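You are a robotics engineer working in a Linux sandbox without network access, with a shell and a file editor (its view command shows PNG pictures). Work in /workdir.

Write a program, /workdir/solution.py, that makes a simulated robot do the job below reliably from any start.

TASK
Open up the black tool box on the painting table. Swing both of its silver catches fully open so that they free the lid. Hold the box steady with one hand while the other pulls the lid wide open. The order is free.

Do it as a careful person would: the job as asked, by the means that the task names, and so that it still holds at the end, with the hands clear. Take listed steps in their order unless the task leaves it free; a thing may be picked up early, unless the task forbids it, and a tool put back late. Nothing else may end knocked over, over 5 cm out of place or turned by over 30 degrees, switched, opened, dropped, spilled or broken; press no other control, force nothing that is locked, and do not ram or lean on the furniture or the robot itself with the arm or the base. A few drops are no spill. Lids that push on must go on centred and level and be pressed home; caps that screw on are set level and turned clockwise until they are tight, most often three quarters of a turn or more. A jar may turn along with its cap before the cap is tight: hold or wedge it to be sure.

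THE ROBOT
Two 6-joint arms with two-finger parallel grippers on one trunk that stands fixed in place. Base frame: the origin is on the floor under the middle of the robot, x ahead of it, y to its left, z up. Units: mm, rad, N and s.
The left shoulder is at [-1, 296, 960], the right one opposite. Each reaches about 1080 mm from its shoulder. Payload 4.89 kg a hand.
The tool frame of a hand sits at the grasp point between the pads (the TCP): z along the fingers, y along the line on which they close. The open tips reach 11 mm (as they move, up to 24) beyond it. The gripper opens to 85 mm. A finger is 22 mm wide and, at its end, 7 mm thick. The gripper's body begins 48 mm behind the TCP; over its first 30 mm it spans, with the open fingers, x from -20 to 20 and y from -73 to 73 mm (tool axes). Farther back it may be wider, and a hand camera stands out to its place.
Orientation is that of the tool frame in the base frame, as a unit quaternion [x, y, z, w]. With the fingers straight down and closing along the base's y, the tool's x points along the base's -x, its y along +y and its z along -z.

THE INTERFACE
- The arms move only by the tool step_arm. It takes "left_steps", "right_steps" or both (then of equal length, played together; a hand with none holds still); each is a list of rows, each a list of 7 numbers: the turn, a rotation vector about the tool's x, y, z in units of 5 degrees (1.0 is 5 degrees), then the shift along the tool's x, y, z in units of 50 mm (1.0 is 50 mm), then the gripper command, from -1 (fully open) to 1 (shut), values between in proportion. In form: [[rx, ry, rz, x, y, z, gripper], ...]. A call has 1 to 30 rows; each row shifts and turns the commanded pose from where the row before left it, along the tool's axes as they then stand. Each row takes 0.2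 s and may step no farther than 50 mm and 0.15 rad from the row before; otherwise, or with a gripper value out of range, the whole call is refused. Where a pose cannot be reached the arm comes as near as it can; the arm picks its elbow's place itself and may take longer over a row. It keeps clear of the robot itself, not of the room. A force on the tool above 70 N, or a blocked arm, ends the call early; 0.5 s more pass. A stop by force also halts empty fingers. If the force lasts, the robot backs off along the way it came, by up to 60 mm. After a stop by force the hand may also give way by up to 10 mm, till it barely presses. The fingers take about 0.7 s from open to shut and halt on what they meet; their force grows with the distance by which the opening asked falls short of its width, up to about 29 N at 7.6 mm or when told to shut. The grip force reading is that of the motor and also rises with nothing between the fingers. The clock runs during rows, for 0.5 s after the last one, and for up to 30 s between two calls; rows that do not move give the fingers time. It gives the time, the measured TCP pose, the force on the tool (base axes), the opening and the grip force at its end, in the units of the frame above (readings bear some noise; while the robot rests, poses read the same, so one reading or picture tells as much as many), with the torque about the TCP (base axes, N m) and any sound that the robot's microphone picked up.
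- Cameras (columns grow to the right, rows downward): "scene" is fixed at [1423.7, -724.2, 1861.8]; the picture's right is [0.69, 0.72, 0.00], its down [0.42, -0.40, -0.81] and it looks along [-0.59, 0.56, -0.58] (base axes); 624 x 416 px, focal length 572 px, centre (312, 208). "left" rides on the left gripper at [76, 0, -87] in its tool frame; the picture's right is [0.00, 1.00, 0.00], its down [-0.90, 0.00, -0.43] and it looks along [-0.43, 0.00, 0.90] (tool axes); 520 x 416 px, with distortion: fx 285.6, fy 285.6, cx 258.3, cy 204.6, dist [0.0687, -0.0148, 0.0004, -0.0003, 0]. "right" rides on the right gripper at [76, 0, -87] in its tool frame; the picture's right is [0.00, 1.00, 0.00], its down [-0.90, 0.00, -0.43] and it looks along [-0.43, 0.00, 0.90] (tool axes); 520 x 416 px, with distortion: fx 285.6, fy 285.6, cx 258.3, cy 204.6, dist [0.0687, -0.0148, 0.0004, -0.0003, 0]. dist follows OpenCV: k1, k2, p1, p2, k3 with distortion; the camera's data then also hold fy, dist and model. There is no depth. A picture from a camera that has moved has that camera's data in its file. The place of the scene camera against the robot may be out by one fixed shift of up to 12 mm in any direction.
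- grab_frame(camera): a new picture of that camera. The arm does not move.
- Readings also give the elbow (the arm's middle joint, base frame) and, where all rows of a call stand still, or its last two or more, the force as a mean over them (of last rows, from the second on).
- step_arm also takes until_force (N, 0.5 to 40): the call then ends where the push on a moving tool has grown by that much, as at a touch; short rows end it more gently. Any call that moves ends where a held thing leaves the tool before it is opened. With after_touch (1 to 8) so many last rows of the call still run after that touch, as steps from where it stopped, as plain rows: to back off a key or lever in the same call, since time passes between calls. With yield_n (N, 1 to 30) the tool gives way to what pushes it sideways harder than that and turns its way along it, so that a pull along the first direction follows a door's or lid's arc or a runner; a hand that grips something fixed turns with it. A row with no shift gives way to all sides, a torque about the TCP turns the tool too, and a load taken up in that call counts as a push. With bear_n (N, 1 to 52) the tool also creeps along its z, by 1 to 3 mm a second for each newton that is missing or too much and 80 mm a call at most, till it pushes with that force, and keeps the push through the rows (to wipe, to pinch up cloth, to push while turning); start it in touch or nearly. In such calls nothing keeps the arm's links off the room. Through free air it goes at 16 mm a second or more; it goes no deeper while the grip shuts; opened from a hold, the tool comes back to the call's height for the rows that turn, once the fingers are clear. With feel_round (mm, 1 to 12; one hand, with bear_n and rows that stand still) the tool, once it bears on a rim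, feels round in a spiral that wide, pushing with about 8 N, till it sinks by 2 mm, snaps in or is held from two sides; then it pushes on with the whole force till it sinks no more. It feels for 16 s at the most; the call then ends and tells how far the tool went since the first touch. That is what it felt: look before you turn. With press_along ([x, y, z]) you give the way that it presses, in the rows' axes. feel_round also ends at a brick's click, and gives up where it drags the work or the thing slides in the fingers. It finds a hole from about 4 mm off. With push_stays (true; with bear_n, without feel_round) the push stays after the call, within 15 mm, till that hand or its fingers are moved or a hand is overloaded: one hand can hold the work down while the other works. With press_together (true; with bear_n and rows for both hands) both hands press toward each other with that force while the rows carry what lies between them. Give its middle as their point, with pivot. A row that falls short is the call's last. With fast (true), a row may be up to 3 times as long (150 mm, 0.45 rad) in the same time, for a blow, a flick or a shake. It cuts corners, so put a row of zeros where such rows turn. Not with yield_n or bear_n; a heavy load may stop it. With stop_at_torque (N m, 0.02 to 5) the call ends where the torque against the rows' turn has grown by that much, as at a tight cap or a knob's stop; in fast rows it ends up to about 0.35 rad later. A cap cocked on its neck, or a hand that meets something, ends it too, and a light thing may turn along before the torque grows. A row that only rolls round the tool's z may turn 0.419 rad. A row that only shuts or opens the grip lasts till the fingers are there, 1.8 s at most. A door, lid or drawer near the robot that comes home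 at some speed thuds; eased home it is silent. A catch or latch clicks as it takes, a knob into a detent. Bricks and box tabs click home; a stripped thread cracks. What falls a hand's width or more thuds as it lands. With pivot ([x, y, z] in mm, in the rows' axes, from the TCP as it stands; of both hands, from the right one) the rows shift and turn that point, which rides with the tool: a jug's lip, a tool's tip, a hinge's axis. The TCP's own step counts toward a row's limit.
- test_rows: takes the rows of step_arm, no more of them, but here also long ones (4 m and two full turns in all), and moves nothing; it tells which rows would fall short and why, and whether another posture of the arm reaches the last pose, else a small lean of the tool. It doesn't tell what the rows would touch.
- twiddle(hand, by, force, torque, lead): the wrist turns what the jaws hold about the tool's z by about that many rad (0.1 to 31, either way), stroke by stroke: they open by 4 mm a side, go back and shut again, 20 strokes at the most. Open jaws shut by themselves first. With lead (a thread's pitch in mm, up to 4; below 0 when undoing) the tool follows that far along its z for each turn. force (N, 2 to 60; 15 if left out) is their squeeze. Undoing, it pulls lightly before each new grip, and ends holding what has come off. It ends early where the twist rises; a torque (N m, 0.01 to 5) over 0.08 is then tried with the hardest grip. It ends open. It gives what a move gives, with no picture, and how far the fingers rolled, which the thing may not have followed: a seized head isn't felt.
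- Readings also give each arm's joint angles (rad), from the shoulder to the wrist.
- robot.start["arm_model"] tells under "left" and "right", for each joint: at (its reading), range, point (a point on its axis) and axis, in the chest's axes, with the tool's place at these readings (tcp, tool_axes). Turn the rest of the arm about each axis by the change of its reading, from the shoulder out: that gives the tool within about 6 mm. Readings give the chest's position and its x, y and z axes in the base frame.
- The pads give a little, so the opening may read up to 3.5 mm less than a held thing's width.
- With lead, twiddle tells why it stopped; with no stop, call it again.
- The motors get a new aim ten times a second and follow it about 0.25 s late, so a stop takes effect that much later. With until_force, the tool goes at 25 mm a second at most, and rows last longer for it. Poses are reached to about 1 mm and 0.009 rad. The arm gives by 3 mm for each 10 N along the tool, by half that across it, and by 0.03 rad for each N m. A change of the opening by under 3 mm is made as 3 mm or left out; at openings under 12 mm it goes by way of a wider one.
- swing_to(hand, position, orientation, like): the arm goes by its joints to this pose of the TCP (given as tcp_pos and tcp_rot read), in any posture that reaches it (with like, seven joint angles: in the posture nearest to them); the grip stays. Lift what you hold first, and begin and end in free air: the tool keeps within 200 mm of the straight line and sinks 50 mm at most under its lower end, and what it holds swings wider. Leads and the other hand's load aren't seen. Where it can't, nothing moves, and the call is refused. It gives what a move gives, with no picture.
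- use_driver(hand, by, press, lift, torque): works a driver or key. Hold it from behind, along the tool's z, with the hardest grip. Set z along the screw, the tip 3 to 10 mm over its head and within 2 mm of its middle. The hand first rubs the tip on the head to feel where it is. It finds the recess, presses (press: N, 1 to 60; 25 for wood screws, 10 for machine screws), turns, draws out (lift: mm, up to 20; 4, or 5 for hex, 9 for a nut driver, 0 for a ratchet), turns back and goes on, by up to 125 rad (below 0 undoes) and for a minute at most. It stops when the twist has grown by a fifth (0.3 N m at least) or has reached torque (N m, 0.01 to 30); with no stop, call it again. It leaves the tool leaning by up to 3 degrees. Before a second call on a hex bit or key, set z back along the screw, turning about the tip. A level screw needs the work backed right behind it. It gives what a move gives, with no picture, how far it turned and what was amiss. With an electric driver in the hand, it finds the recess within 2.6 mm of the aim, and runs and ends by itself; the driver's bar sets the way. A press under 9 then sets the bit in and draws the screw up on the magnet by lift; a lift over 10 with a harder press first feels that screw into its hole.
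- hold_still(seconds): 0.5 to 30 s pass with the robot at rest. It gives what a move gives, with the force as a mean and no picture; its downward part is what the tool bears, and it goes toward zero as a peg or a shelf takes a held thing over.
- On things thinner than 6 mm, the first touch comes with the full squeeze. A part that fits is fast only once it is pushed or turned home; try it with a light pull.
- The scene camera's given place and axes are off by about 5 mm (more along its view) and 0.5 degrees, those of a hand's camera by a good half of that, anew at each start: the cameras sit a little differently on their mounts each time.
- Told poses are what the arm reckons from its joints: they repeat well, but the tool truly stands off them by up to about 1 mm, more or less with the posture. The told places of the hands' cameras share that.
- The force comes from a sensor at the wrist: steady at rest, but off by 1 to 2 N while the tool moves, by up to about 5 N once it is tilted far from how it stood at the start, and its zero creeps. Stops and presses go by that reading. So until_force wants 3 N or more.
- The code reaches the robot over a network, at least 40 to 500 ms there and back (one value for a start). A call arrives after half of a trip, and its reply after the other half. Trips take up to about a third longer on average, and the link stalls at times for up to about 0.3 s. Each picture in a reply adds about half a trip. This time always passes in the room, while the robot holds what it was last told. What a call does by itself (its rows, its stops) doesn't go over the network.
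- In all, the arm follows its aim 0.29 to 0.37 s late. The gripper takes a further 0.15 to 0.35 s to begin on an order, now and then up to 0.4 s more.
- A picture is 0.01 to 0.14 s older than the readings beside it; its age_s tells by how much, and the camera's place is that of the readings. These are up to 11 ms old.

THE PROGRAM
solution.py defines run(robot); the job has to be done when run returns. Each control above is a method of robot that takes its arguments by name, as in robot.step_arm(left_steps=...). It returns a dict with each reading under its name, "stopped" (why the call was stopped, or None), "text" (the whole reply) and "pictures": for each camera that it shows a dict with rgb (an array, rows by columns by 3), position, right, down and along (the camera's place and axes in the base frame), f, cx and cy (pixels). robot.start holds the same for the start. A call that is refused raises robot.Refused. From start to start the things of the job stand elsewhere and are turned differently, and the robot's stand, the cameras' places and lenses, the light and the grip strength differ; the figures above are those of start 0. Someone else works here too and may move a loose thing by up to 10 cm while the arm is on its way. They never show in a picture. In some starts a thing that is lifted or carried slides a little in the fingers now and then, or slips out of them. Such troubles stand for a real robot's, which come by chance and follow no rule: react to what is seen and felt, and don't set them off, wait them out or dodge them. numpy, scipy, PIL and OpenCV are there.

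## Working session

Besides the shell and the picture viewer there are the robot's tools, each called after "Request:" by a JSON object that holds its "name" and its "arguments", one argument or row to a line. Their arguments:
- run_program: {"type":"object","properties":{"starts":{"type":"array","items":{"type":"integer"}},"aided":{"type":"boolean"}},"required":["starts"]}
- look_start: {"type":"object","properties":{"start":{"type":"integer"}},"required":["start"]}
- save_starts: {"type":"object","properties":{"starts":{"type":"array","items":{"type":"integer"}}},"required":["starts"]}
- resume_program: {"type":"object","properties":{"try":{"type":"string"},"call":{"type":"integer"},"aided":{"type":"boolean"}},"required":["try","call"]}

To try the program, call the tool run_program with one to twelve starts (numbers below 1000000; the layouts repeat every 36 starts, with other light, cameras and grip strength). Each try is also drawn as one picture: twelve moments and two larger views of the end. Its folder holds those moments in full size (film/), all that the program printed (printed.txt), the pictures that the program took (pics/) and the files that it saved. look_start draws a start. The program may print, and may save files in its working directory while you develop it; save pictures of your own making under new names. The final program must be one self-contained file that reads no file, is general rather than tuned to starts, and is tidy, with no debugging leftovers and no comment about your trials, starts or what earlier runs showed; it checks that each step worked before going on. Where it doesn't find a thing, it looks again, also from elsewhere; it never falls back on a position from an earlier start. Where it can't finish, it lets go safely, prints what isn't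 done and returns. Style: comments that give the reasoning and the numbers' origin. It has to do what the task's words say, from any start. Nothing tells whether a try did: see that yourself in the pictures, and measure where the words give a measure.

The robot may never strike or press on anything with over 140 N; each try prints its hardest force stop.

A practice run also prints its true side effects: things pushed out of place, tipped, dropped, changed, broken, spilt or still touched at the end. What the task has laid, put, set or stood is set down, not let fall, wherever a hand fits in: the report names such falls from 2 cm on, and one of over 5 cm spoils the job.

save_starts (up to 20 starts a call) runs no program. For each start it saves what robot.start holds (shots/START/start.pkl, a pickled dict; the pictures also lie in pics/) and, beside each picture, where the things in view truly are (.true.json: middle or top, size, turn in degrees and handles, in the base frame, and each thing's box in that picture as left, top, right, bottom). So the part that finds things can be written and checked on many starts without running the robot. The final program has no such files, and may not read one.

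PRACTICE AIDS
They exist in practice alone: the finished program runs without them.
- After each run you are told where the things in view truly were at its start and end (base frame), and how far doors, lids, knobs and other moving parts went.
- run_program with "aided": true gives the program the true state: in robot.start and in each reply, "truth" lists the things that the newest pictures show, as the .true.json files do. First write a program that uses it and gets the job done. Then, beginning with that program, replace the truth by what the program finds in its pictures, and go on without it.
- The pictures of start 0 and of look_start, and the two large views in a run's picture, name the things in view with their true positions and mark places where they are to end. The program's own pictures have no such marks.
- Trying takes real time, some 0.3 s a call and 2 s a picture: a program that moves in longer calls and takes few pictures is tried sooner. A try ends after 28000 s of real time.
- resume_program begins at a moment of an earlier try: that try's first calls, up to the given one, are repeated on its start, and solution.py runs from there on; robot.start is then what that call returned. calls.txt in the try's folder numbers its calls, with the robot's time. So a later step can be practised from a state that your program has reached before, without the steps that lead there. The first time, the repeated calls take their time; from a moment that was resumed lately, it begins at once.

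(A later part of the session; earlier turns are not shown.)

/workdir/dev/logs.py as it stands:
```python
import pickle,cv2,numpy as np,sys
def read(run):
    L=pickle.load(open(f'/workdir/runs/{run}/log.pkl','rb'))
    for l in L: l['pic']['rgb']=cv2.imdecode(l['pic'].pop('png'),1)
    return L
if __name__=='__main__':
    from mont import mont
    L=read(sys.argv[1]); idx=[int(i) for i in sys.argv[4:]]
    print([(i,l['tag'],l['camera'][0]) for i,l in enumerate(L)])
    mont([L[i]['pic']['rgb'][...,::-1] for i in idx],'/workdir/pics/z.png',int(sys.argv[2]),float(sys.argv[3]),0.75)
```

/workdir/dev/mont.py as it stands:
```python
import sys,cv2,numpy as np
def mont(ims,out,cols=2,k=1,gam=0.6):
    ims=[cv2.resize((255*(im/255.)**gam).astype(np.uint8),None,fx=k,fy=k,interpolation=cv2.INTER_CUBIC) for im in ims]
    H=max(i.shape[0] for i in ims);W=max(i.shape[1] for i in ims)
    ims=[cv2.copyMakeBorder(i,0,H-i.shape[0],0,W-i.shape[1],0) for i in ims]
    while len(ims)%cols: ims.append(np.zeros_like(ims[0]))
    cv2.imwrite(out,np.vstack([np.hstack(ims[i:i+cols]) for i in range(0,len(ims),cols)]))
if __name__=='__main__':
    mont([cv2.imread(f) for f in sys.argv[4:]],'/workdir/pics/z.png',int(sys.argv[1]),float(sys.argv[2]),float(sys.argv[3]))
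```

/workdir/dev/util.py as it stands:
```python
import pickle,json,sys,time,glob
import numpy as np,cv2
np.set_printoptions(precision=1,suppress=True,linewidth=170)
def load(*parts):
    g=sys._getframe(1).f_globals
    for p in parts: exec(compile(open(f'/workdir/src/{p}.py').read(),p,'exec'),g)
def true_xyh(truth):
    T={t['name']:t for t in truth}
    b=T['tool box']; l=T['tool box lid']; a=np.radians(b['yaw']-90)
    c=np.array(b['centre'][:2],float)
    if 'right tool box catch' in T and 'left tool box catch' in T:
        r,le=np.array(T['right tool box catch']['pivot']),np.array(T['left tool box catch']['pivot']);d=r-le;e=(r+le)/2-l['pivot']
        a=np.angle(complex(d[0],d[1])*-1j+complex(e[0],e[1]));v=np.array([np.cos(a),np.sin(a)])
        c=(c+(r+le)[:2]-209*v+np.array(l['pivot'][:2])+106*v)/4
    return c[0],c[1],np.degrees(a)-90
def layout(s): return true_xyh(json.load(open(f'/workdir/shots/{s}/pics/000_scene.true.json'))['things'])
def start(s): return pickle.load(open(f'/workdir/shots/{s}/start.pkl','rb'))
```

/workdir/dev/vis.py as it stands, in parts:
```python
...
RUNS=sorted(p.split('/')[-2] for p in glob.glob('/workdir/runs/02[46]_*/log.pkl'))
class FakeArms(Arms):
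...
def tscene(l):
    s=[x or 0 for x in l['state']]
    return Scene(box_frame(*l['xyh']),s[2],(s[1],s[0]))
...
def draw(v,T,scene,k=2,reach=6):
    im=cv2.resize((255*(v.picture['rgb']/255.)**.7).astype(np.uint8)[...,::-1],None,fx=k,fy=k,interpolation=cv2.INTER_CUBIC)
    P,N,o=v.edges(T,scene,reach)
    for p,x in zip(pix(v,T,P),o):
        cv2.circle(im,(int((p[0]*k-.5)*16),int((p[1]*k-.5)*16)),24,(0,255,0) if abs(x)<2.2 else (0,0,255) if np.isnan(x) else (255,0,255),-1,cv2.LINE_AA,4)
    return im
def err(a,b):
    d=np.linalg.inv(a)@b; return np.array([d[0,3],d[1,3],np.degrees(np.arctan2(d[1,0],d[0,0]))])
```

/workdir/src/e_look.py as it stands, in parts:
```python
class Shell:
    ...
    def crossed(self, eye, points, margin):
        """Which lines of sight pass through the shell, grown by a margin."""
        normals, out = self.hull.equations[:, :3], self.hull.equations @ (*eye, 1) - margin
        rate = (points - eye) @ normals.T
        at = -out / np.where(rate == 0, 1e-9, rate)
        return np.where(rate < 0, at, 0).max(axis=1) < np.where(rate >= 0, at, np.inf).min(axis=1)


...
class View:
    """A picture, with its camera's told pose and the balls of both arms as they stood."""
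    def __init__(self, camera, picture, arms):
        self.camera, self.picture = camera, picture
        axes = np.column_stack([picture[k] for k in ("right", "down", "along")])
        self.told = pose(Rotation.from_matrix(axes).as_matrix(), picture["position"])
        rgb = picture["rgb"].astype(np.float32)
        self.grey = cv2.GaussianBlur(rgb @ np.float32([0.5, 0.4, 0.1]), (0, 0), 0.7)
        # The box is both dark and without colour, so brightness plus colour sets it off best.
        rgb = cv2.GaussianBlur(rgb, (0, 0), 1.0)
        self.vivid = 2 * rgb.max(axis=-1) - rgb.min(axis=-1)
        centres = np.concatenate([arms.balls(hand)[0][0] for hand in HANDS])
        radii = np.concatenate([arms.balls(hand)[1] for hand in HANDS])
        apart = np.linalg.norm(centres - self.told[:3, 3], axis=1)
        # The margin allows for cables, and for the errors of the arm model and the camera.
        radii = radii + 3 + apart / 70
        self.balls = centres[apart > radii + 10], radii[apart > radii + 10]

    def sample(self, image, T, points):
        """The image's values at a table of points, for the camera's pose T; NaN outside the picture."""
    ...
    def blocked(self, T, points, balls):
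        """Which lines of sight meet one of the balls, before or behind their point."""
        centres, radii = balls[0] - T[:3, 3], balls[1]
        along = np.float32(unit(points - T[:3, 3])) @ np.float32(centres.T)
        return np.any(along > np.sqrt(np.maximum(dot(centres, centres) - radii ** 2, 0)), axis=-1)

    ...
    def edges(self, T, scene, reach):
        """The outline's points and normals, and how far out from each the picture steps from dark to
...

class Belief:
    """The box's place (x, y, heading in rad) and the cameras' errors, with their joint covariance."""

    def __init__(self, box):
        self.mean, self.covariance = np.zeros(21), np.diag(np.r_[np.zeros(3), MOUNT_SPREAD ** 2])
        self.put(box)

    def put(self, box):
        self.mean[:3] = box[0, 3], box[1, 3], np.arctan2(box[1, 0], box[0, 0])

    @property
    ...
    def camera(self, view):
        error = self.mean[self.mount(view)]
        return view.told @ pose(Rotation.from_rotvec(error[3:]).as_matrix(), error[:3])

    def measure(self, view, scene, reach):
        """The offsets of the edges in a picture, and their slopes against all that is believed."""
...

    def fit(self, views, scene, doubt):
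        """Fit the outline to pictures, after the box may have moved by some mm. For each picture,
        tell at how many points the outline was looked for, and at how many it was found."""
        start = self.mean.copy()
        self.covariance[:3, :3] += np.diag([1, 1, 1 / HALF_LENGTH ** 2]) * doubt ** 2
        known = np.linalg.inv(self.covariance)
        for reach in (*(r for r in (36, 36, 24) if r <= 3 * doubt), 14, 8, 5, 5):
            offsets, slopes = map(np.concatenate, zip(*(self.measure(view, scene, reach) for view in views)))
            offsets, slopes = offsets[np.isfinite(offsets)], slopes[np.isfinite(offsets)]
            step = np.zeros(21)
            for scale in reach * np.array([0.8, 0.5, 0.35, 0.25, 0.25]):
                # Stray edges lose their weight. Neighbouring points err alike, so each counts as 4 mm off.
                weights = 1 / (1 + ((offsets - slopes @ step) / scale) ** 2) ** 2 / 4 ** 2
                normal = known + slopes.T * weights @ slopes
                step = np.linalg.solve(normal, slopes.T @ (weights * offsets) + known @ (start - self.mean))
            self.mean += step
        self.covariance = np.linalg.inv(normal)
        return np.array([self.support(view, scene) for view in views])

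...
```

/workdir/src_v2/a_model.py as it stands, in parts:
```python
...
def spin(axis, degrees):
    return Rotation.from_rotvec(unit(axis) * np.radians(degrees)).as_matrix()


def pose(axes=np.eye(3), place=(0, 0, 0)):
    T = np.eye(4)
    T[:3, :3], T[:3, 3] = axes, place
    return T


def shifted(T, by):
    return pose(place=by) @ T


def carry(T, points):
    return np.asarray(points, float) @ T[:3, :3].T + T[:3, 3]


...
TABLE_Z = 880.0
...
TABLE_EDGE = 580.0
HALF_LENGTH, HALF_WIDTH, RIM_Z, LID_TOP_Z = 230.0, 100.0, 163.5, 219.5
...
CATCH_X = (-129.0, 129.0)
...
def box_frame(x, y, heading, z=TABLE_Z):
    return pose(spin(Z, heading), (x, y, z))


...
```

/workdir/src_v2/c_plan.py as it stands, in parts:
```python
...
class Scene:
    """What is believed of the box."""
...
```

```bash
cd /workdir && cat > src/e_eyes.py <<'E'


def dark_blocks(views, count=4):
    """Places where something dark of the box's size stands, the likeliest first, either way round."""
    cell = 6
    x, y = np.meshgrid(np.arange(330, 1300, cell), np.arange(-780, 780, cell))
    layers = []
    for view in views:
        stack = []
        for height in (10, 110, 200):
            points = np.stack([x, y, np.full_like(x, TABLE_Z + height)], axis=-1)
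            stack.append(np.where(view.blocked(view.told, points, view.balls), np.nan,
                                  view.sample(view.vivid, view.told, points)))
        table = stack[0][(x > TABLE_EDGE) & (x < 1150) & (np.abs(y) < 550) & np.isfinite(stack[0])]
        if len(table) > 1000:
            # The box shows at 0.2 to 0.5 of the table's value, the table's shadows at 0.6 and over.
            layers += [np.clip((0.55 - layer / np.percentile(table, 75)) / 0.1, -1, 1) for layer in stack]
    # Over the box's footprint it is dark at every height and from every side. What no one sees counts 0.
    solid = np.float32(np.nan_to_num(np.fmin.reduce([np.full(x.shape, np.nan), *layers])))
    u, v = np.meshgrid(*[np.arange(-50, 51) * cell] * 2)
    headings, scores = np.arange(0, 180, 4), []
    for heading in headings:
        local = np.stack([u, v, 0 * u], axis=-1) @ spin(Z, heading)
        out = np.maximum(np.abs(local[..., 0]) - HALF_LENGTH, np.abs(local[..., 1]) - HALF_WIDTH)
        inside, ring = out < -6, (out > 6) & (out < 45)
        scores.append(cv2.filter2D(solid, -1, np.float32(inside / inside.sum() - 0.5 * ring / ring.sum())))
    scores = np.where(x > TABLE_EDGE, scores, -np.inf)
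    for _ in range(count):
        k, *at = np.unravel_index(np.argmax(scores), scores.shape)
        at = tuple(at)
        if scores[k][at] < 0.4:
            return
        yield box_frame(x[at], y[at], headings[k])
        alike = np.abs((headings - headings[k] + 90) % 180 - 90) < 15
        scores[alike[:, None, None] & (np.hypot(x - x[at], y - y[at]) < 45)] = -np.inf


def silver(view, T, box):
    """For each spot of the shut catches that has the box behind it, whether it is bright."""
    eye = carry(np.linalg.inv(box), T[:3, 3])
    spots = np.array(list(itertools.product(np.add.outer(CATCH_X, (-14, -5, 5, 14)).ravel(), [113], range(134, 190, 8))))
    backed_by_box = BODY.crossed(eye, spots, -3) | LID.crossed(eye, spots, -3)
    wall = spots * (0.5, 0.9, 1)
    plates, walls = (view.sample(view.grey, T, carry(box, points)[None])[0] for points in (spots, wall))
    valid = backed_by_box & np.isfinite(plates + walls) & ~view.blocked(T, carry(box, spots), view.balls) & (eye[1] > 130)
    return plates[valid] / np.median(walls[valid]) if valid.any() else np.zeros(0)
E
cd dev && cat > t.py <<'E'
from vis import *
np.set_printoptions(precision=2)
sets=[]
for s in range(36):
    S=start(s); sets.append((str(s),[View(c,p,FakeArms(S)) for c,p in S['pictures'].items()],box_frame(*layout(s))))
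for r in RUNS:
    L=read(r); sets.append((r[-2:]+'r',[view(l) for l in L[:3]],tscene(L[0]).box))
for n,vs,B in sets:
    t=time.time(); c=list(dark_blocks(vs)); t=time.time()-t
    if not c: print(n,'none'); continue
    e=err(B,c[0]); box=c[0]
    if abs(e[2])>90: box=box@pose(spin(Z,180))
    b=Belief(box); s=b.fit(vs,Scene(box),20)
    fr=[np.concatenate([silver(v,b.camera(v),x) for v in vs]) for x in (b.box,b.box@pose(spin(Z,180)))]
    print(n,len(c),np.round(err(B,box)),np.round(err(B,b.box),1),' '.join('%d/%d'%(x[1],x[0]) for x in s),[(len(f),round(float(np.median(f)),2)) if len(f) else None for f in fr],round(t,1))
E
python3 t.py
```

```text
0 4 [-1.  7.  1.] [-0.5 -1.2 -0. ] 149/151 100/101 66/66 [(56, 2.65), (56, 0.91)] 0.2
1 4 [-1.  2. -1.] [-0.7  1.8 -0.1] 142/163 64/66 63/66 [(56, 2.65), (84, 0.88)] 0.2
2 4 [12. -0. -1.] [ 3.4  1.3 -0.1] 143/164 90/106 68/72 [(56, 2.93), (78, 0.96)] 0.2
3 4 [-2. -8.  2.] [-0.   2.6  0.3] 122/141 67/69 70/95 [(138, 2.32), None] 0.2
4 4 [ -2. -10.  -1.] [-1.2 -0.4 -0.1] 161/161 42/44 51/64 [(84, 3.22), None] 0.2
5 4 [ 8.  5. -1.] [ 0.7 -0.4 -0.4] 161/167 66/85 51/57 [(56, 2.59), (38, 0.81)] 0.2
6 4 [ 4. -3.  0.] [ 2.1 -0.  -0.1] 148/148 79/86 83/95 [(56, 2.16), (77, 0.94)] 0.2
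7 4 [ -6. -24.  -1.] [-4.3 -4.9 -0.1] 142/161 84/90 48/50 [(112, 2.32), None] 0.2
8 4 [ 376. -339.  -54.] [ 372.4 -336.9  -54.3] 5/29 0/25 0/24 [None, None] 0.2
9 4 [ -2. -12.   2.] [-0.6 -3.6 -0.1] 154/174 51/51 108/114 [(146, 2.39), None] 0.2
10 4 [ -3. -14.   0.] [-0.2 -3.4 -0. ] 141/143 107/111 97/108 [(119, 2.08), None] 0.2
11 4 [-9.  5. -1.] [0.3 0.4 0.1] 140/151 33/33 47/62 [(56, 3.25), (50, 0.81)] 0.2
12 4 [2. 3. 0.] [-1.   3.8 -0.2] 97/150 75/90 114/117 [(56, 3.0), (40, 0.91)] 0.2
13 4 [-1. -1. -1.] [ 2.3 -0.8  0.2] 93/123 64/66 65/68 [(56, 2.81), (78, 0.92)] 0.2
14 4 [-5.  3. -2.] [-1.3 -0.6  0.1] 120/149 91/93 61/61 [(56, 2.19), (56, 0.88)] 0.2
15 4 [10. -4. -1.] [-2.1  1.  -0. ] 118/141 48/67 58/68 [(101, 2.76), None] 0.2
16 4 [ 1. -8. -2.] [ 4.6 -0.3  0.5] 161/165 81/87 79/89 [(118, 2.39), None] 0.2
17 4 [ 1. -2.  1.] [ 0.7  0.1 -0.3] 149/150 42/73 47/47 [(56, 2.47), (28, 0.91)] 0.2
18 4 [ 2.  7. -0.] [-2.9  0.8 -0. ] 140/168 67/83 82/91 [(56, 3.63), (63, 0.82)] 0.2
19 4 [ -5. -10.   2.] [-0.9 -3.8  0. ] 147/163 57/58 72/73 [(56, 2.7), (78, 0.94)] 0.2
20 4 [3. 9. 1.] [-1.8 -1.2 -0. ] 163/164 110/112 66/68 [(56, 2.39), (70, 1.15)] 0.2
21 4 [ -3. -13.   2.] [-1.3 -0.2  0.1] 150/162 72/72 87/97 [(135, 2.21), None] 0.2
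22 4 [-4. -9. -1.] [ 1.6 -0.4  0.2] 146/163 55/60 56/66 [(112, 2.3), None] 0.2
23 1 [938.  17. -62.] [943.2  35.2 -59.4] 8/32 0/0 0/0 [None, None] 0.2
24 4 [ -8. -16.  -1.] [-2.9 -3.3 -0.5] 127/153 48/52 63/67 [(140, 2.45), None] 0.2
25 4 [ 11. -21.  -2.] [-3.7 -3.6 -0.1] 149/154 30/47 25/39 [(118, 2.1), None] 0.2
26 4 [5. 5. 0.] [ 3.   3.9 -0.2] 132/142 33/34 58/75 [(56, 1.93), (46, 0.78)] 0.2
27 4 [ 3. -6. -0.] [ 2.2 -1.  -0. ] 166/167 46/47 45/47 [(84, 3.01), None] 0.2
28 4 [-5.  5.  0.] [-0.3 -0.3  0.3] 148/163 63/63 68/72 [(140, 2.09), None] 0.2
29 4 [  3. -18.   0.] [ 0.9 -0.2 -0. ] 67/79 94/101 73/73 [(87, 2.0), None] 0.2
30 4 [ 9.  4. -1.] [ 3.7 -1.6  0. ] 163/164 53/54 93/110 [(56, 3.64), (56, 0.84)] 0.2
31 4 [7. 7. 1.] [-1.4  6.   0.1] 162/164 56/57 46/47 [(56, 2.13), (56, 0.93)] 0.2
32 4 [-11.  -5.  -1.] [ 1.4 -5.7 -0.1] 162/166 35/35 71/76 [(56, 2.93), (56, 0.8)] 0.2
33 4 [ 149. -475.  -83.] [ 159.3 -515.5  -80.3] 0/0 4/25 0/28 [None, None] 0.2
34 4 [ 5.  4. -1.] [-1.  -2.7 -0. ] 148/148 43/66 52/67 [(81, 3.01), None] 0.2
35 4 [  3. -10.  -2.] [-0.7 -1.3 -0.1] 146/152 70/76 107/122 [(112, 2.46), None] 0.2
13r 4 [-1. -1. -1.] [ 2.3 -0.8  0.2] 93/123 64/66 65/68 [(56, 2.81), (78, 0.92)] 0.2
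19r 4 [ -5. -10.   2.] [-0.9 -3.8  0. ] 147/163 57/58 72/73 [(56, 2.7), (78, 0.94)] 0.2
31r 4 [7. 7. 1.] [-1.4  6.   0.1] 162/164 56/57 46/47 [(56, 2.13), (56, 0.93)] 0.2
t7r 4 [ -6. -24.  -1.] [-4.3 -4.9 -0.1] 142/161 84/90 48/50 [(112, 2.32), None] 0.2
73r 4 [10.  9. -1.] [ 3.7 -0.5  0. ] 131/132 77/82 48/49 [(56, 2.38), (84, 0.91)] 0.2
74r 4 [ 8.  4. -1.] [ 2.5 -3.4 -0.2] 152/156 88/90 69/70 [(56, 2.58), (78, 0.94)] 0.2
75r 4 [-4.  0. -2.] [ 0.9 -1.8 -0.3] 123/141 65/68 108/121 [(137, 2.2), None] 0.2
76r 4 [ 4. -4. -1.] [ 3.5 -0.3  0.1] 140/147 69/73 55/64 [(93, 2.43), None] 0.2
77r 4 [ 3.  3. -1.] [ 0.9  2.3 -0. ] 139/142 67/86 48/60 [(56, 3.03), (55, 0.84)] 0.2
80r 4 [ 5. -7.  2.] [ 2.8 -2.2  0.1] 150/151 84/94 79/80 [(168, 2.28), None] 0.2
82r 4 [-4. -6.  0.] [-0.9  0.1 -0. ] 127/147 87/90 86/99 [(120, 2.32), None] 0.2
83r 4 [-10.  -1.  -1.] [-1.2 -2.1 -0. ] 154/166 31/31 52/79 [(56, 2.92), (28, 0.87)] 0.2
86r 4 [ 1.  3. -2.] [-1.2 -3.9 -0.1] 147/160 79/84 54/62 [(56, 2.55), (62, 0.89)] 0.2
88r 4 [ 9. -8.  2.] [0.5 2.  0.2] 135/135 80/89 73/77 [(130, 2.13), None] 0.2
89r 4 [-6.  3.  1.] [-0.5 -0.5  0.1] 170/171 35/70 47/47 [(56, 2.66), (28, 1.02)] 0.2
95r 4 [-4.  5.  2.] [ 0.6 -0.7 -0.2] 153/153 127/135 80/90 [(140, 2.18), None] 0.2
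```

```bash
cd /workdir/dev && cat > t.py <<'E'
from vis import *
np.set_printoptions(precision=2)
sets=[]
for s in range(36):
    S=start(s); sets.append((str(s),[View(c,p,FakeArms(S)) for c,p in S['pictures'].items()],box_frame(*layout(s))))
for n,vs,B in sets:
  out=[]
  for use in (vs,[v for v in vs if v.camera=='scene'],[v for v in vs if v.camera!='scene']):
    c=list(dark_blocks(use,8)); rank=None; wrong=(0,0)
    for i,box in enumerate(c):
        b=Belief(box); s=b.fit(use,Scene(box),20).sum(0); e=err(B,b.box)
        if np.hypot(*e[:2])<25 and abs((e[2]+90)%180-90)<3:
            if rank is None: rank=(i,int(s[1]),round(float(s[1]/s[0]),2))
        elif s[1]>wrong[0]: wrong=(int(s[1]),round(float(s[1]/s[0]),2))
    out.append(f'{rank} {wrong}')
  print(n,' | '.join(out))
E
python3 t.py
```

```text
0 (0, 311, 0.99) (158, 0.52) | (0, 142, 0.99) (58, 0.45) | (0, 170, 0.99) (104, 0.57)
1 (0, 251, 0.92) (0, 0) | (0, 128, 0.88) (48, 0.33) | (0, 123, 0.96) (59, 0.53)
2 (0, 291, 0.87) (129, 0.41) | (0, 131, 0.87) (131, 0.87) | (0, 165, 0.85) (91, 0.4)
3 (0, 259, 0.85) (128, 0.45) | (0, 121, 0.86) (70, 0.51) | None (51, 0.43)
4 (0, 254, 0.94) (116, 0.6) | (0, 161, 1.0) (90, 0.55) | (0, 101, 0.92) (37, 0.5)
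5 (0, 264, 0.9) (112, 0.38) | (0, 141, 0.96) (66, 0.46) | (0, 121, 0.83) (46, 0.4)
6 (0, 305, 0.94) (123, 0.41) | (0, 134, 1.0) (134, 1.0) | (0, 169, 0.91) (21, 0.23)
7 (0, 274, 0.91) (126, 0.38) | (0, 141, 0.88) (142, 0.88) | (0, 130, 0.94) (42, 0.39)
8 None (10, 0.19) | (0, 134, 0.98) (66, 0.43) | (0, 174, 0.95) (94, 0.56)
9 (0, 313, 0.92) (221, 0.67) | (0, 154, 0.89) (83, 0.52) | (0, 157, 0.96) (75, 0.5)
10 (0, 345, 0.95) (179, 0.51) | (0, 141, 0.99) (71, 0.57) | (0, 205, 0.93) (39, 0.22)
11 (0, 217, 0.86) (84, 0.34) | (0, 136, 0.93) (77, 0.47) | (0, 85, 0.8) (15, 0.18)
12 (0, 301, 0.81) (145, 0.46) | (0, 99, 0.68) (77, 0.5) | (0, 202, 0.89) (0, 0)
13 (0, 225, 0.88) (82, 0.46) | (0, 85, 0.78) (34, 0.33) | (0, 139, 0.97) (49, 0.39)
14 (0, 267, 0.9) (0, 0) | (0, 120, 0.82) (52, 0.35) | (0, 147, 0.97) (66, 0.47)
15 (0, 224, 0.81) (110, 0.53) | (0, 116, 0.82) (97, 0.65) | (0, 106, 0.79) (41, 0.47)
16 (0, 321, 0.94) (180, 0.5) | (0, 158, 0.98) (90, 0.55) | (0, 162, 0.92) (34, 0.21)
17 (0, 218, 0.92) (87, 0.3) | (0, 134, 0.99) (71, 0.53) | (0, 85, 0.83) (21, 0.32)
18 (0, 291, 0.85) (175, 0.45) | (0, 126, 0.82) (78, 0.5) | (0, 164, 0.88) (66, 0.44)
19 (0, 253, 0.92) (0, 0) | (0, 130, 0.88) (0, 0) | (0, 122, 0.97) (44, 0.33)
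20 (0, 337, 0.97) (151, 0.43) | (0, 143, 1.0) (60, 0.43) | (0, 193, 0.96) (94, 0.52)
21 (0, 309, 0.93) (173, 0.54) | (0, 151, 0.93) (0, 0) | (4, 159, 0.94) (37, 0.35)
22 (0, 257, 0.89) (175, 0.62) | (0, 146, 0.9) (0, 0) | (0, 111, 0.89) (62, 0.49)
23 None (8, 0.25) | (0, 145, 1.0) (77, 0.64) | None (32, 0.73)
24 (0, 238, 0.88) (113, 0.36) | (0, 127, 0.83) (61, 0.41) | (1, 113, 0.94) (35, 0.29)
25 (0, 204, 0.85) (169, 0.7) | (0, 149, 0.97) (94, 0.62) | (0, 54, 0.64) (27, 0.34)
26 (0, 231, 0.91) (0, 0) | (0, 129, 0.93) (133, 0.94) | (0, 102, 0.9) (26, 0.32)
27 (0, 249, 0.93) (0, 0) | (0, 145, 0.99) (34, 0.25) | (0, 102, 0.85) (18, 0.21)
28 (0, 279, 0.94) (146, 0.49) | (0, 147, 0.9) (78, 0.5) | None (36, 0.46)
29 (0, 234, 0.92) (16, 0.2) | (0, 69, 0.87) (30, 0.42) | (0, 169, 0.97) (21, 0.27)
30 (0, 311, 0.95) (132, 0.38) | (0, 152, 0.99) (151, 0.99) | (0, 156, 0.91) (52, 0.39)
31 (0, 243, 0.97) (0, 0) | (0, 140, 0.99) (56, 0.4) | (0, 105, 0.98) (24, 0.22)
32 (0, 269, 0.96) (126, 0.43) | (0, 153, 0.97) (0, 0) | (0, 117, 0.94) (41, 0.35)
33 (1, 198, 0.96) (16, 0.17) | (0, 78, 0.92) (73, 0.87) | None (38, 0.39)
34 (0, 250, 0.84) (151, 0.41) | (0, 136, 1.0) (73, 0.54) | (0, 113, 0.7) (41, 0.36)
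35 (0, 323, 0.92) (160, 0.41) | (0, 146, 0.96) (68, 0.43) | (0, 177, 0.89) (96, 0.41)
```

```bash
cd /workdir/dev && cat > t.py <<'E'
from vis import *
np.set_printoptions(precision=2)
x, y = np.meshgrid(np.arange(330, 1300, 6), np.arange(-780, 780, 6))
rows=[]
for s in range(36):
    S=start(s); vs=[View(c,p,FakeArms(S)) for c,p in S['pictures'].items()]; B=box_frame(*layout(s)); out=[]; ims=[]
    loc=carry(np.linalg.inv(B),np.stack([x,y,x*0+880],-1)); ins=(np.abs(loc[...,0])<215)&(np.abs(loc[...,1])<85)
    for v in vs:
        st=[]
        for h in (10,110,200):
            P=np.stack([x,y,x*0+880+h],-1); st.append(np.where(v.blocked(v.told,P,v.balls),np.nan,v.sample(v.vivid,v.told,P)))
        t=st[0][(x>580)&(x<1150)&(np.abs(y)<550)&np.isfinite(st[0])]; ref=np.percentile(t,75)
        a=np.array(st)[:,ins]; out.append('%3d %s'%(ref,np.nanpercentile(a,(50,90))/ref))
    print(s,' | '.join(out))
    if s in (8,23,33): rows+=[v.picture['rgb'][...,::-1] for v in vs]
from mont import mont
mont(rows,'../pics/z.png',3,.7,1)
E
python3 t.py
```

```text
0 255 [0.29 0.37] | 303 [0.3  0.36] | 250 [0.28 0.35]
1 272 [0.32 0.39] | 203 [0.3  0.37] | 267 [0.26 0.32]
2 218 [0.33 0.4 ] | 301 [0.3  0.36] | 251 [0.29 0.33]
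3 225 [0.36 0.41] | 246 [0.24 0.42] | 239 [0.3  0.39]
4 194 [0.26 0.37] | 214 [0.38 0.42] | 260 [0.28 0.33]
5 248 [0.26 0.32] | 232 [0.27 0.33] | 243 [0.29 0.34]
6 276 [0.35 0.41] | 213 [0.37 0.44] | 253 [0.28 0.34]
7 250 [0.28 0.38] | 262 [0.28 0.34] | 244 [0.22 0.32]
8 162 [0.42 0.56] | 245 [0.32 0.41] | 255 [0.22 0.48]
9 240 [0.39 0.44] | 271 [0.22 0.55] | 245 [0.3  0.37]
10 244 [0.32 0.42] | 233 [0.27 0.37] | 238 [0.31 0.39]
11 261 [0.26 0.38] | 285 [0.29 0.37] | 277 [0.32 0.38]
12 271 [0.28 0.4 ] | 268 [0.28 0.35] | 252 [0.37 0.46]
13 240 [0.31 0.4 ] | 262 [0.28 0.33] | 244 [0.31 0.35]
14 234 [0.33 0.4 ] | 247 [0.29 0.35] | 246 [0.32 0.38]
15 285 [0.32 0.4 ] | 261 [0.31 0.36] | 308 [0.3  0.36]
16 261 [0.26 0.37] | 255 [0.31 0.37] | 257 [0.24 0.35]
17 227 [0.3  0.35] | 256 [0.29 0.34] | 265 [0.28 0.32]
18 227 [0.26 0.38] | 255 [0.32 0.38] | 255 [0.27 0.32]
19 238 [0.29 0.38] | 259 [0.27 0.32] | 247 [0.26 0.34]
20 227 [0.33 0.39] | 272 [0.34 0.4 ] | 280 [0.29 0.35]
21 214 [0.37 0.48] | 242 [0.25 0.5 ] | 238 [0.32 0.41]
22 252 [0.28 0.35] | 250 [0.28 0.33] | 233 [0.32 0.38]
23 306 [0.32 0.39] | 124 [0.6  0.84] | 261 [0.28 0.39]
24 229 [0.31 0.35] | 211 [0.24 0.36] | 255 [0.29 0.36]
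25 260 [0.24 0.37] | 273 [0.26 0.48] | 229 [0.31 0.39]
26 309 [0.33 0.39] | 307 [0.32 0.39] | 275 [0.3  0.34]
27 232 [0.31 0.43] | 257 [0.3  0.36] | 264 [0.32 0.37]
28 280 [0.3  0.38] | 241 [0.32 0.46] | 237 [0.26 0.36]
29 271 [0.32 0.42] | 260 [0.29 0.4 ] | 337 [0.3  0.41]
30 239 [0.26 0.37] | 201 [0.31 0.37] | 250 [0.28 0.33]
31 224 [0.34 0.41] | 246 [0.3  0.36] | 226 [0.25 0.3 ]
32 252 [0.3  0.41] | 255 [0.27 0.34] | 235 [0.32 0.37]
33 228 [0.33 0.41] | 256 [0.35 0.5 ] | 307 [0.27 0.51]
34 257 [0.32 0.39] | 234 [0.29 0.4 ] | 227 [0.32 0.37]
35 254 [0.28 0.36] | 268 [0.31 0.35] | 207 [0.3  0.38]
```

View /workdir/pics/z.png

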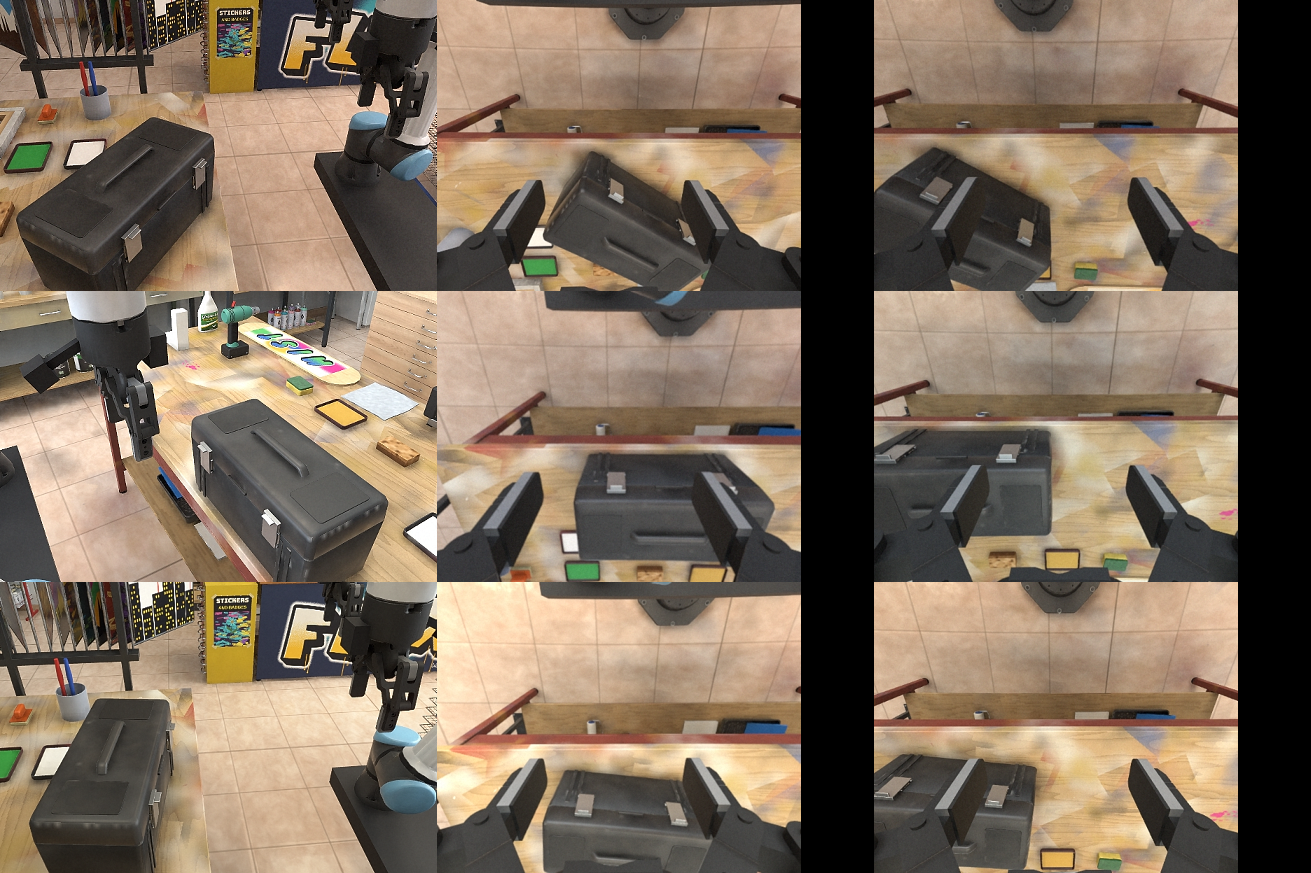

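```bash
cd /workdir && python3 - <<'E'
s=open('src/e_eyes.py').read()
a=s.index("    layers = []\n"); b=s.index("    u, v = np.meshgrid")
s=s[:a]+'''    layers = []
    for view, height in itertools.product(views, (10, 110, 200)):
        points = np.stack([x, y, np.full_like(x, TABLE_Z + height)], axis=-1)
        dark = np.clip((DARK - view.sample(view.vivid, view.told, points)) / 0.1, -1, 1)
        layers.append(np.where(view.blocked(view.told, points, view.balls), np.nan, dark))
    # Over the box's footprint it is dark at every height and from every side. What is seen
    # at fewer than three heights counts less.
    solid = np.nan_to_num(np.fmin.reduce(layers)) * np.minimum(np.isfinite(layers).sum(axis=0) / 3, 1)
'''+s[b:]
s=s.replace("cv2.filter2D(solid, -1, np.float32(inside / inside.sum() - 0.5 * ring / ring.sum()))","cv2.filter2D(solid, -1, inside / inside.sum() - 0.5 * ring / ring.sum())")
s=s.replace("\n\ndef dark_blocks","\n\n# Against the bright parts of a picture, the box shows at 0.2 to 0.5, the table at 0.6 and more.\nDARK = 0.56\n\n\ndef dark_blocks")
open('src/e_eyes.py','w').write(s)
s=open('src/e_look.py').read()
s=s.replace("        self.vivid = 2 * rgb.max(axis=-1) - rgb.min(axis=-1)\n","        vivid = 2 * rgb.max(axis=-1) - rgb.min(axis=-1)\n        self.vivid = vivid / np.float32(np.percentile(vivid, 85))\n")
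open('src/e_look.py','w').write(s)
E
cd dev && cat > t.py <<'E'
from vis import *
np.set_printoptions(precision=2)
x, y = np.meshgrid(np.arange(330, 1300, 6), np.arange(-780, 780, 6))
sets=[]
for s in range(36):
    S=start(s); sets.append((str(s),[View(c,p,FakeArms(S)) for c,p in S['pictures'].items()],box_frame(*layout(s))))
for r in RUNS:
    L=read(r); sets.append((r[-2:]+'r',[view(l) for l in L[:3]],tscene(L[0]).box)); sets.append((r[-2:]+'s',[view(l) for l in L[3:6]],tscene(L[0]).box))
st={};res=[]
for n,vs,B in sets:
  loc=carry(np.linalg.inv(B),np.stack([x,y,x*0+880],-1)); ins=(np.abs(loc[...,0])<215)&(np.abs(loc[...,1])<85)
  for v in vs:
    P=np.stack([x,y,x*0+1080],-1); a=np.where(v.blocked(v.told,P,v.balls),np.nan,v.sample(v.vivid,v.told,P))[ins]
    if np.isfinite(a).any(): st.setdefault(v.camera=='scene',[]).append(np.nanpercentile(a,(50,90)))
  out=[]
  for use in (vs,[v for v in vs if v.camera=='scene'],[v for v in vs if v.camera!='scene']):
    c=list(dark_blocks(use,6)); rank=9
    for i,box in enumerate(c):
        b=Belief(box); s=b.fit(use,Scene(box),20).sum(0); e=err(B,b.box)
        if np.hypot(*e[:2])<30 and abs((e[2]+90)%180-90)<3: rank=i; break
    out.append(rank)
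  res.append(''.join(map(str,out)))
print(' '.join(f'{s[0]}:{r}' for s,r in zip(sets,res) if r!='000'))
for k,v in st.items(): print(k,np.percentile(v,(0,50,95,100),axis=0).T)
E
python3 t.py
```

```text
3:004 28:003 33:003 75r:001 80r:001
True [[0.26 0.31 0.35 0.36]
 [0.3  0.36 0.39 0.42]]
False [[0.24 0.31 0.34 0.37]
 [0.31 0.36 0.4  0.42]]
```

```bash
cd /workdir && python3 - <<'E'
s=open('src/e_look.py').read()
a=s.index("    def fit(self, views, scene, doubt):")
s=s[:a]+'''    def fitted(self, views, scene, doubt):
        """The belief that agrees with these pictures, if the box may have moved by some mm before."""
        new = Belief(self.box)
        new.mean[:] = self.mean
        known = np.linalg.inv(self.covariance + np.diag(np.r_[1, 1, 1 / HALF_LENGTH, np.zeros(18)] * doubt) ** 2)
        for reach in (*(r for r in (36, 36, 24) if r <= 3 * doubt), 14, 8, 5, 5):
            offsets, slopes = map(np.concatenate, zip(*(new.measure(view, scene, reach) for view in views)))
            offsets, slopes = offsets[np.isfinite(offsets)], slopes[np.isfinite(offsets)]
            step = np.zeros(21)
            for scale in reach * np.array([0.8, 0.5, 0.35, 0.25, 0.25]):
                # Stray edges lose their weight. Neighbouring points err alike, so each counts as 4 mm off.
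                weights = 1 / (1 + ((offsets - slopes @ step) / scale) ** 2) ** 2 / 4 ** 2
                normal = known + slopes.T * weights @ slopes
                step = np.linalg.solve(normal, slopes.T @ (weights * offsets) + known @ (self.mean - new.mean))
            new.mean += step
        new.covariance = np.linalg.inv(normal)
        return new

    def evidence(self, views, scene):
        """Of the outline's points: how many are in view, have their edge, and have no box inside."""
        counts = np.zeros(3, int)
        for view in views:
            T = self.camera(view)
            points, normals, offsets = view.edges(T, replace(scene, box=self.box), 7)
            if len(points):
                inside = view.sample(view.vivid, T, points[:, None] - normals[:, None] * [[6], [10]]).min(axis=1)
                counts += len(points), np.sum(np.abs(offsets) < 2.5), np.sum(inside > DARK + 0.1)
        return Evidence(*counts)
'''
s=s.replace("\n\nclass Belief:","\nEvidence = namedtuple(\"Evidence\", \"seen found empty\")\n\n\nclass Belief:")
open('src/e_look.py','w').write(s)
E
cd dev && cat > t.py <<'E'
from vis import *
np.set_printoptions(precision=1)
rng=np.random.default_rng(0)
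E=[];F=[]
for r in RUNS[4:]:
    L=read(r); sc=tscene(L[3]); vs=[view(l) for l in L[3:8]]
    b=Belief(shifted(sc.box,(5,-4,0))).fitted(vs,sc,20)
    out=[f'{err(sc.box,b.box)} '+' '.join('%d/%d'%(e.found,e.seen) for e in (b.evidence([v],sc) for v in vs))]
    i=8;prev=sc.box
    while i<len(L):
        g=[L[i]];i+=1
        while i<len(L) and L[i]['camera']!='scene': g.append(L[i]); i+=1
        sc=tscene(g[0]); vs=[view(l) for l in g]; tag=g[0]['tag']
        if tag=='parked': break
        if tag=='lid':
            es=[b.fitted(vs,replace(sc,lid=a),5).evidence(vs,replace(sc,lid=a)) for a in (0,105)]
            out.append('lid '+' '.join('%d/%d/%d'%e for e in es)); continue
        if tag=='slid': b.put(shifted(sc.box,(8,5,0)))
        es=[b.fitted(vs,replace(sc,lid=a),5).evidence(vs,replace(sc,lid=a)) for a in (0,105)]
        F.append([e.found/e.seen for e in es]+[e.empty/e.seen for e in es])
        b=b.fitted(vs,sc,15 if tag=='slid' else 5); e=b.evidence(vs,sc); E.append(np.r_[err(sc.box,b.box),e.found/e.seen,e.empty,e.seen])
        out.append(f"{tag[0]}{len(g)} {err(sc.box,b.box)} {e.found}/{e.seen}/{e.empty}")
    print(r[-2:],'; '.join(out))
E=np.array(E); np.set_printoptions(precision=2); print(np.sqrt((E**2).mean(0)),np.abs(E).max(0),E.min(0)); print(np.min(F,0),np.max(F,0))
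E
python3 t.py
```

```text
73 [ 1.9 -0.3 -0. ] 130/132 116/131 121/131 98/144 86/135; c3 [ 1.8 -0.1 -0. ] 179/180/0; s1 [ 2.  -0.1  0.1] 144/151/0; c3 [ 1.3 -0.7 -0. ] 180/204/16; c2 [ 1.3 -0.4 -0. ] 124/133/0; c3 [ 1.8 -0.1  0.1] 167/204/0; c2 [1.9 0.  0.1] 138/161/0; c3 [ 1.6 -0.2  0.1] 194/205/0; s1 [1.6 0.  0. ] 126/127/0; c3 [ 1.8 -0.   0. ] 172/182/0
74 [ 2.2 -2.8 -0.3] 152/156 69/85 76/87 128/143 130/143; c3 [ 2.  -2.5 -0.2] 215/242/0; c2 [ 2.  -2.6 -0.2] 176/189/0; c3 [ 1.9 -2.  -0.3] 228/237/0; s1 [ 2.  -2.3 -0.1] 143/148/0; c3 [ 1.7 -2.5 -0.1] 123/125/0; c2 [ 1.6 -2.5 -0.2] 95/95/0; c3 [ 1.7 -2.  -0.2] 239/251/0; s1 [ 1.7 -2.6 -0.1] 136/141/0; c3 [ 1.7 -2.  -0.1] 192/201/0; lid 141/64/20 253/218/0
75 [-0.2 -3.1 -0.2] 124/142 56/125 91/125 131/142 138/148; c3 [-0.4 -2.7 -0.2] 139/162/0; c2 [-0.5 -2.6 -0.2] 112/133/0; c3 [-0.8 -2.4 -0.1] 183/225/0; c2 [-0.6 -2.5 -0.1] 143/183/0; c3 [-0.7 -2.9 -0.1] 160/224/10; lid 143/44/30 247/192/0
76 [ 2.  -0.9 -0. ] 140/147 81/99 71/100 59/91 48/67; c3 [ 2.3 -0.7 -0. ] 171/201/0; c2 [ 2.  -0.8 -0. ] 144/158/0; c3 [ 1.6 -0.8 -0. ] 168/178/0; c2 [ 1.4 -0.9 -0.1] 136/145/0; c3 [ 1.8 -0.8 -0.1] 146/167/6; lid 135/65/29 264/221/0
77 [ 0.4 -1.2 -0.1] 139/141 94/108 95/103 125/134 124/134; c3 [-0.  -0.6 -0.2] 179/223/0; c2 [-0.  -0.4 -0.1] 156/171/0; c3 [-0.  -0.6 -0. ] 150/177/1; c2 [ 0.1 -0.8  0.1] 111/132/0; c3 [ 0.8 -0.7 -0.1] 173/175/0; s1 [ 0.6 -0.6 -0.1] 128/129/0; c3 [ 0.4 -0.8  0. ] 193/197/0; lid 133/62/20 257/227/0
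80 [-0.8  0.7  0.2] 149/150 147/159 149/160 80/98 72/94; c3 [-0.2  0.7  0.2] 168/212/0; c2 [-0.2  0.8  0.1] 134/156/0; c3 [-0.8  0.9  0.1] 154/179/0; c2 [-0.7  0.9  0.6] 129/144/0; c3 [-0.2  0.9  0.1] 148/179/7; lid 139/65/30 254/221/0
82 [-0.8 -1.9 -0. ] 129/147 66/73 0/67 128/142 135/148; c3 [-0.7 -1.4 -0. ] 104/167/0; c2 [-0.6 -1.5 -0.3] 88/131/0; c3 [-1.2 -1.7 -0. ] 147/203/0; c2 [-0.9 -1.7 -0. ] 133/167/0; c3 [-0.6 -1.7 -0. ] 191/251/0; lid 149/38/27 257/149/0
83 [-0.3  0.2  0. ] 151/166 60/97 67/109 89/92 86/89; c3 [-0.1 -0.2 -0. ] 212/231/0; s1 [-0.1  0.2  0.2] 156/165/0; c3 [-0.6  0.6  0.1] 131/159/0; c2 [-0.4  0.6  0.1] 108/124/0; c3 [-0.3  0.6  0.1] 165/192/0; c2 [-0.4  0.5  0. ] 123/147/0; c3 [-0.3  0.3  0. ] 201/223/0; s1 [-0.1  0.3  0.1] 146/159/0; c3 [-0.6  0.2  0.3] 166/184/0; lid 159/40/21 278/205/0
86 [ 0.4  0.1 -0.1] 143/160 113/136 117/137 104/135 108/128; c3 [ 0.5  0.1 -0.1] 204/216/0; s1 [ 0.5 -0.1  0.2] 128/166/0; c3 [ 0.6 -0.1  0.1] 154/193/0; c2 [ 0.7 -0.   0.1] 134/171/0; c3 [0.7 0.3 0.1] 182/257/0; c2 [0.7 0.3 0.1] 141/207/0; c3 [1.1 0.  0.1] 250/272/0; s1 [0.7 0.  0.1] 134/150/0; c3 [ 0.8 -0.1  0.2] 194/206/0; lid 150/82/17 263/131/5
88 [ 0.8 -0.1  0.1] 134/134 131/140 141/145 117/124 114/116; c3 [-0.  -0.2  0.2] 161/206/0; c2 [ 0.2 -0.1  0.2] 131/149/0; c3 [ 0.2 -0.3  0.2] 120/151/0; c2 [ 0.2 -0.3  0.2] 88/109/0; c3 [ 0.2 -0.2  0.1] 139/146/18; lid 118/58/27 208/180/0
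89 [ 0.2 -0.4  0. ] 170/171 83/84 88/89 69/98 70/105; c3 [ 0.3 -0.3 -0. ] 167/196/0; c2 [ 0.3 -0.3 -0. ] 147/153/0; c3 [ 0.5 -0.1 -0.2] 132/139/0; c2 [ 0.6 -0.4 -0.1] 102/107/0; c3 [ 0.6 -0.3 -0.1] 175/194/0; lid 157/13/48 278/204/0
95 [ 0.9 -0.6 -0.1] 144/144 84/110 62/101 117/138 123/143; c3 [ 0.8 -0.4 -0.2] 156/167/0; c2 [ 0.8 -0.2 -0.2] 112/122/0; c3 [ 0.8 -0.5 -0.1] 167/191/0; c2 [ 0.8 -0.4 -0.1] 135/158/0; c3 [ 0.5 -0.3 -0.2] 98/119/0; lid 141/70/28 250/196/0
[  1.07   1.19   0.15   0.88   3.13 179.36] [  2.27   2.86   0.55   1.    18.   272.  ] [-1.21 -2.86 -0.3   0.62  0.   95.  ]
[0.62 0.12 0.   0.  ] [1.   0.49 0.12 0.36]
```

```bash
cd /workdir/dev && cat >> vis.py <<'E'
def groups(L):
    i=8
    while i<len(L):
        g=[L[i]];i+=1
        while i<len(L) and L[i]['camera']!='scene': g.append(L[i]); i+=1
        yield g
E
cat > t.py <<'E'
from vis import *
from mont import mont
ims=[]
for r in ('026_start73','026_start88','026_start75','026_start82','026_start86'):
    L=read(r); sc=tscene(L[3]); vs=[view(l) for l in L[3:8]]
    b=Belief(sc.box).fitted(vs,sc,20)
    for g in groups(L):
        sc=tscene(g[0]); vs=[view(l) for l in g]; tag=g[0]['tag']
        if tag=='parked': break
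        if tag=='slid': b.put(sc.box)
        b=b.fitted(vs,sc,5)
        for v in vs:
            e=b.evidence([v],sc)
            if e.empty>8 or (tag=='lid' and r[-2:] in('82','86')) or e.seen-e.found>55:
                print(r,tag,v.camera,e,sc.lid); ims.append(draw(v,b.camera(v),replace(sc,box=b.box),1))
mont(ims[:6],'../pics/z.png',3,1,1)
E
python3 t.py
```

```text
026_start73 check left Evidence(seen=np.int64(70), found=np.int64(55), empty=np.int64(16)) 0
026_start88 check left Evidence(seen=np.int64(35), found=np.int64(29), empty=np.int64(18)) 0
026_start75 check left Evidence(seen=np.int64(35), found=np.int64(5), empty=np.int64(10)) 0
026_start82 lid scene Evidence(seen=np.int64(257), found=np.int64(150), empty=np.int64(0)) 105.0
026_start86 lid scene Evidence(seen=np.int64(263), found=np.int64(130), empty=np.int64(5)) 105.0
```

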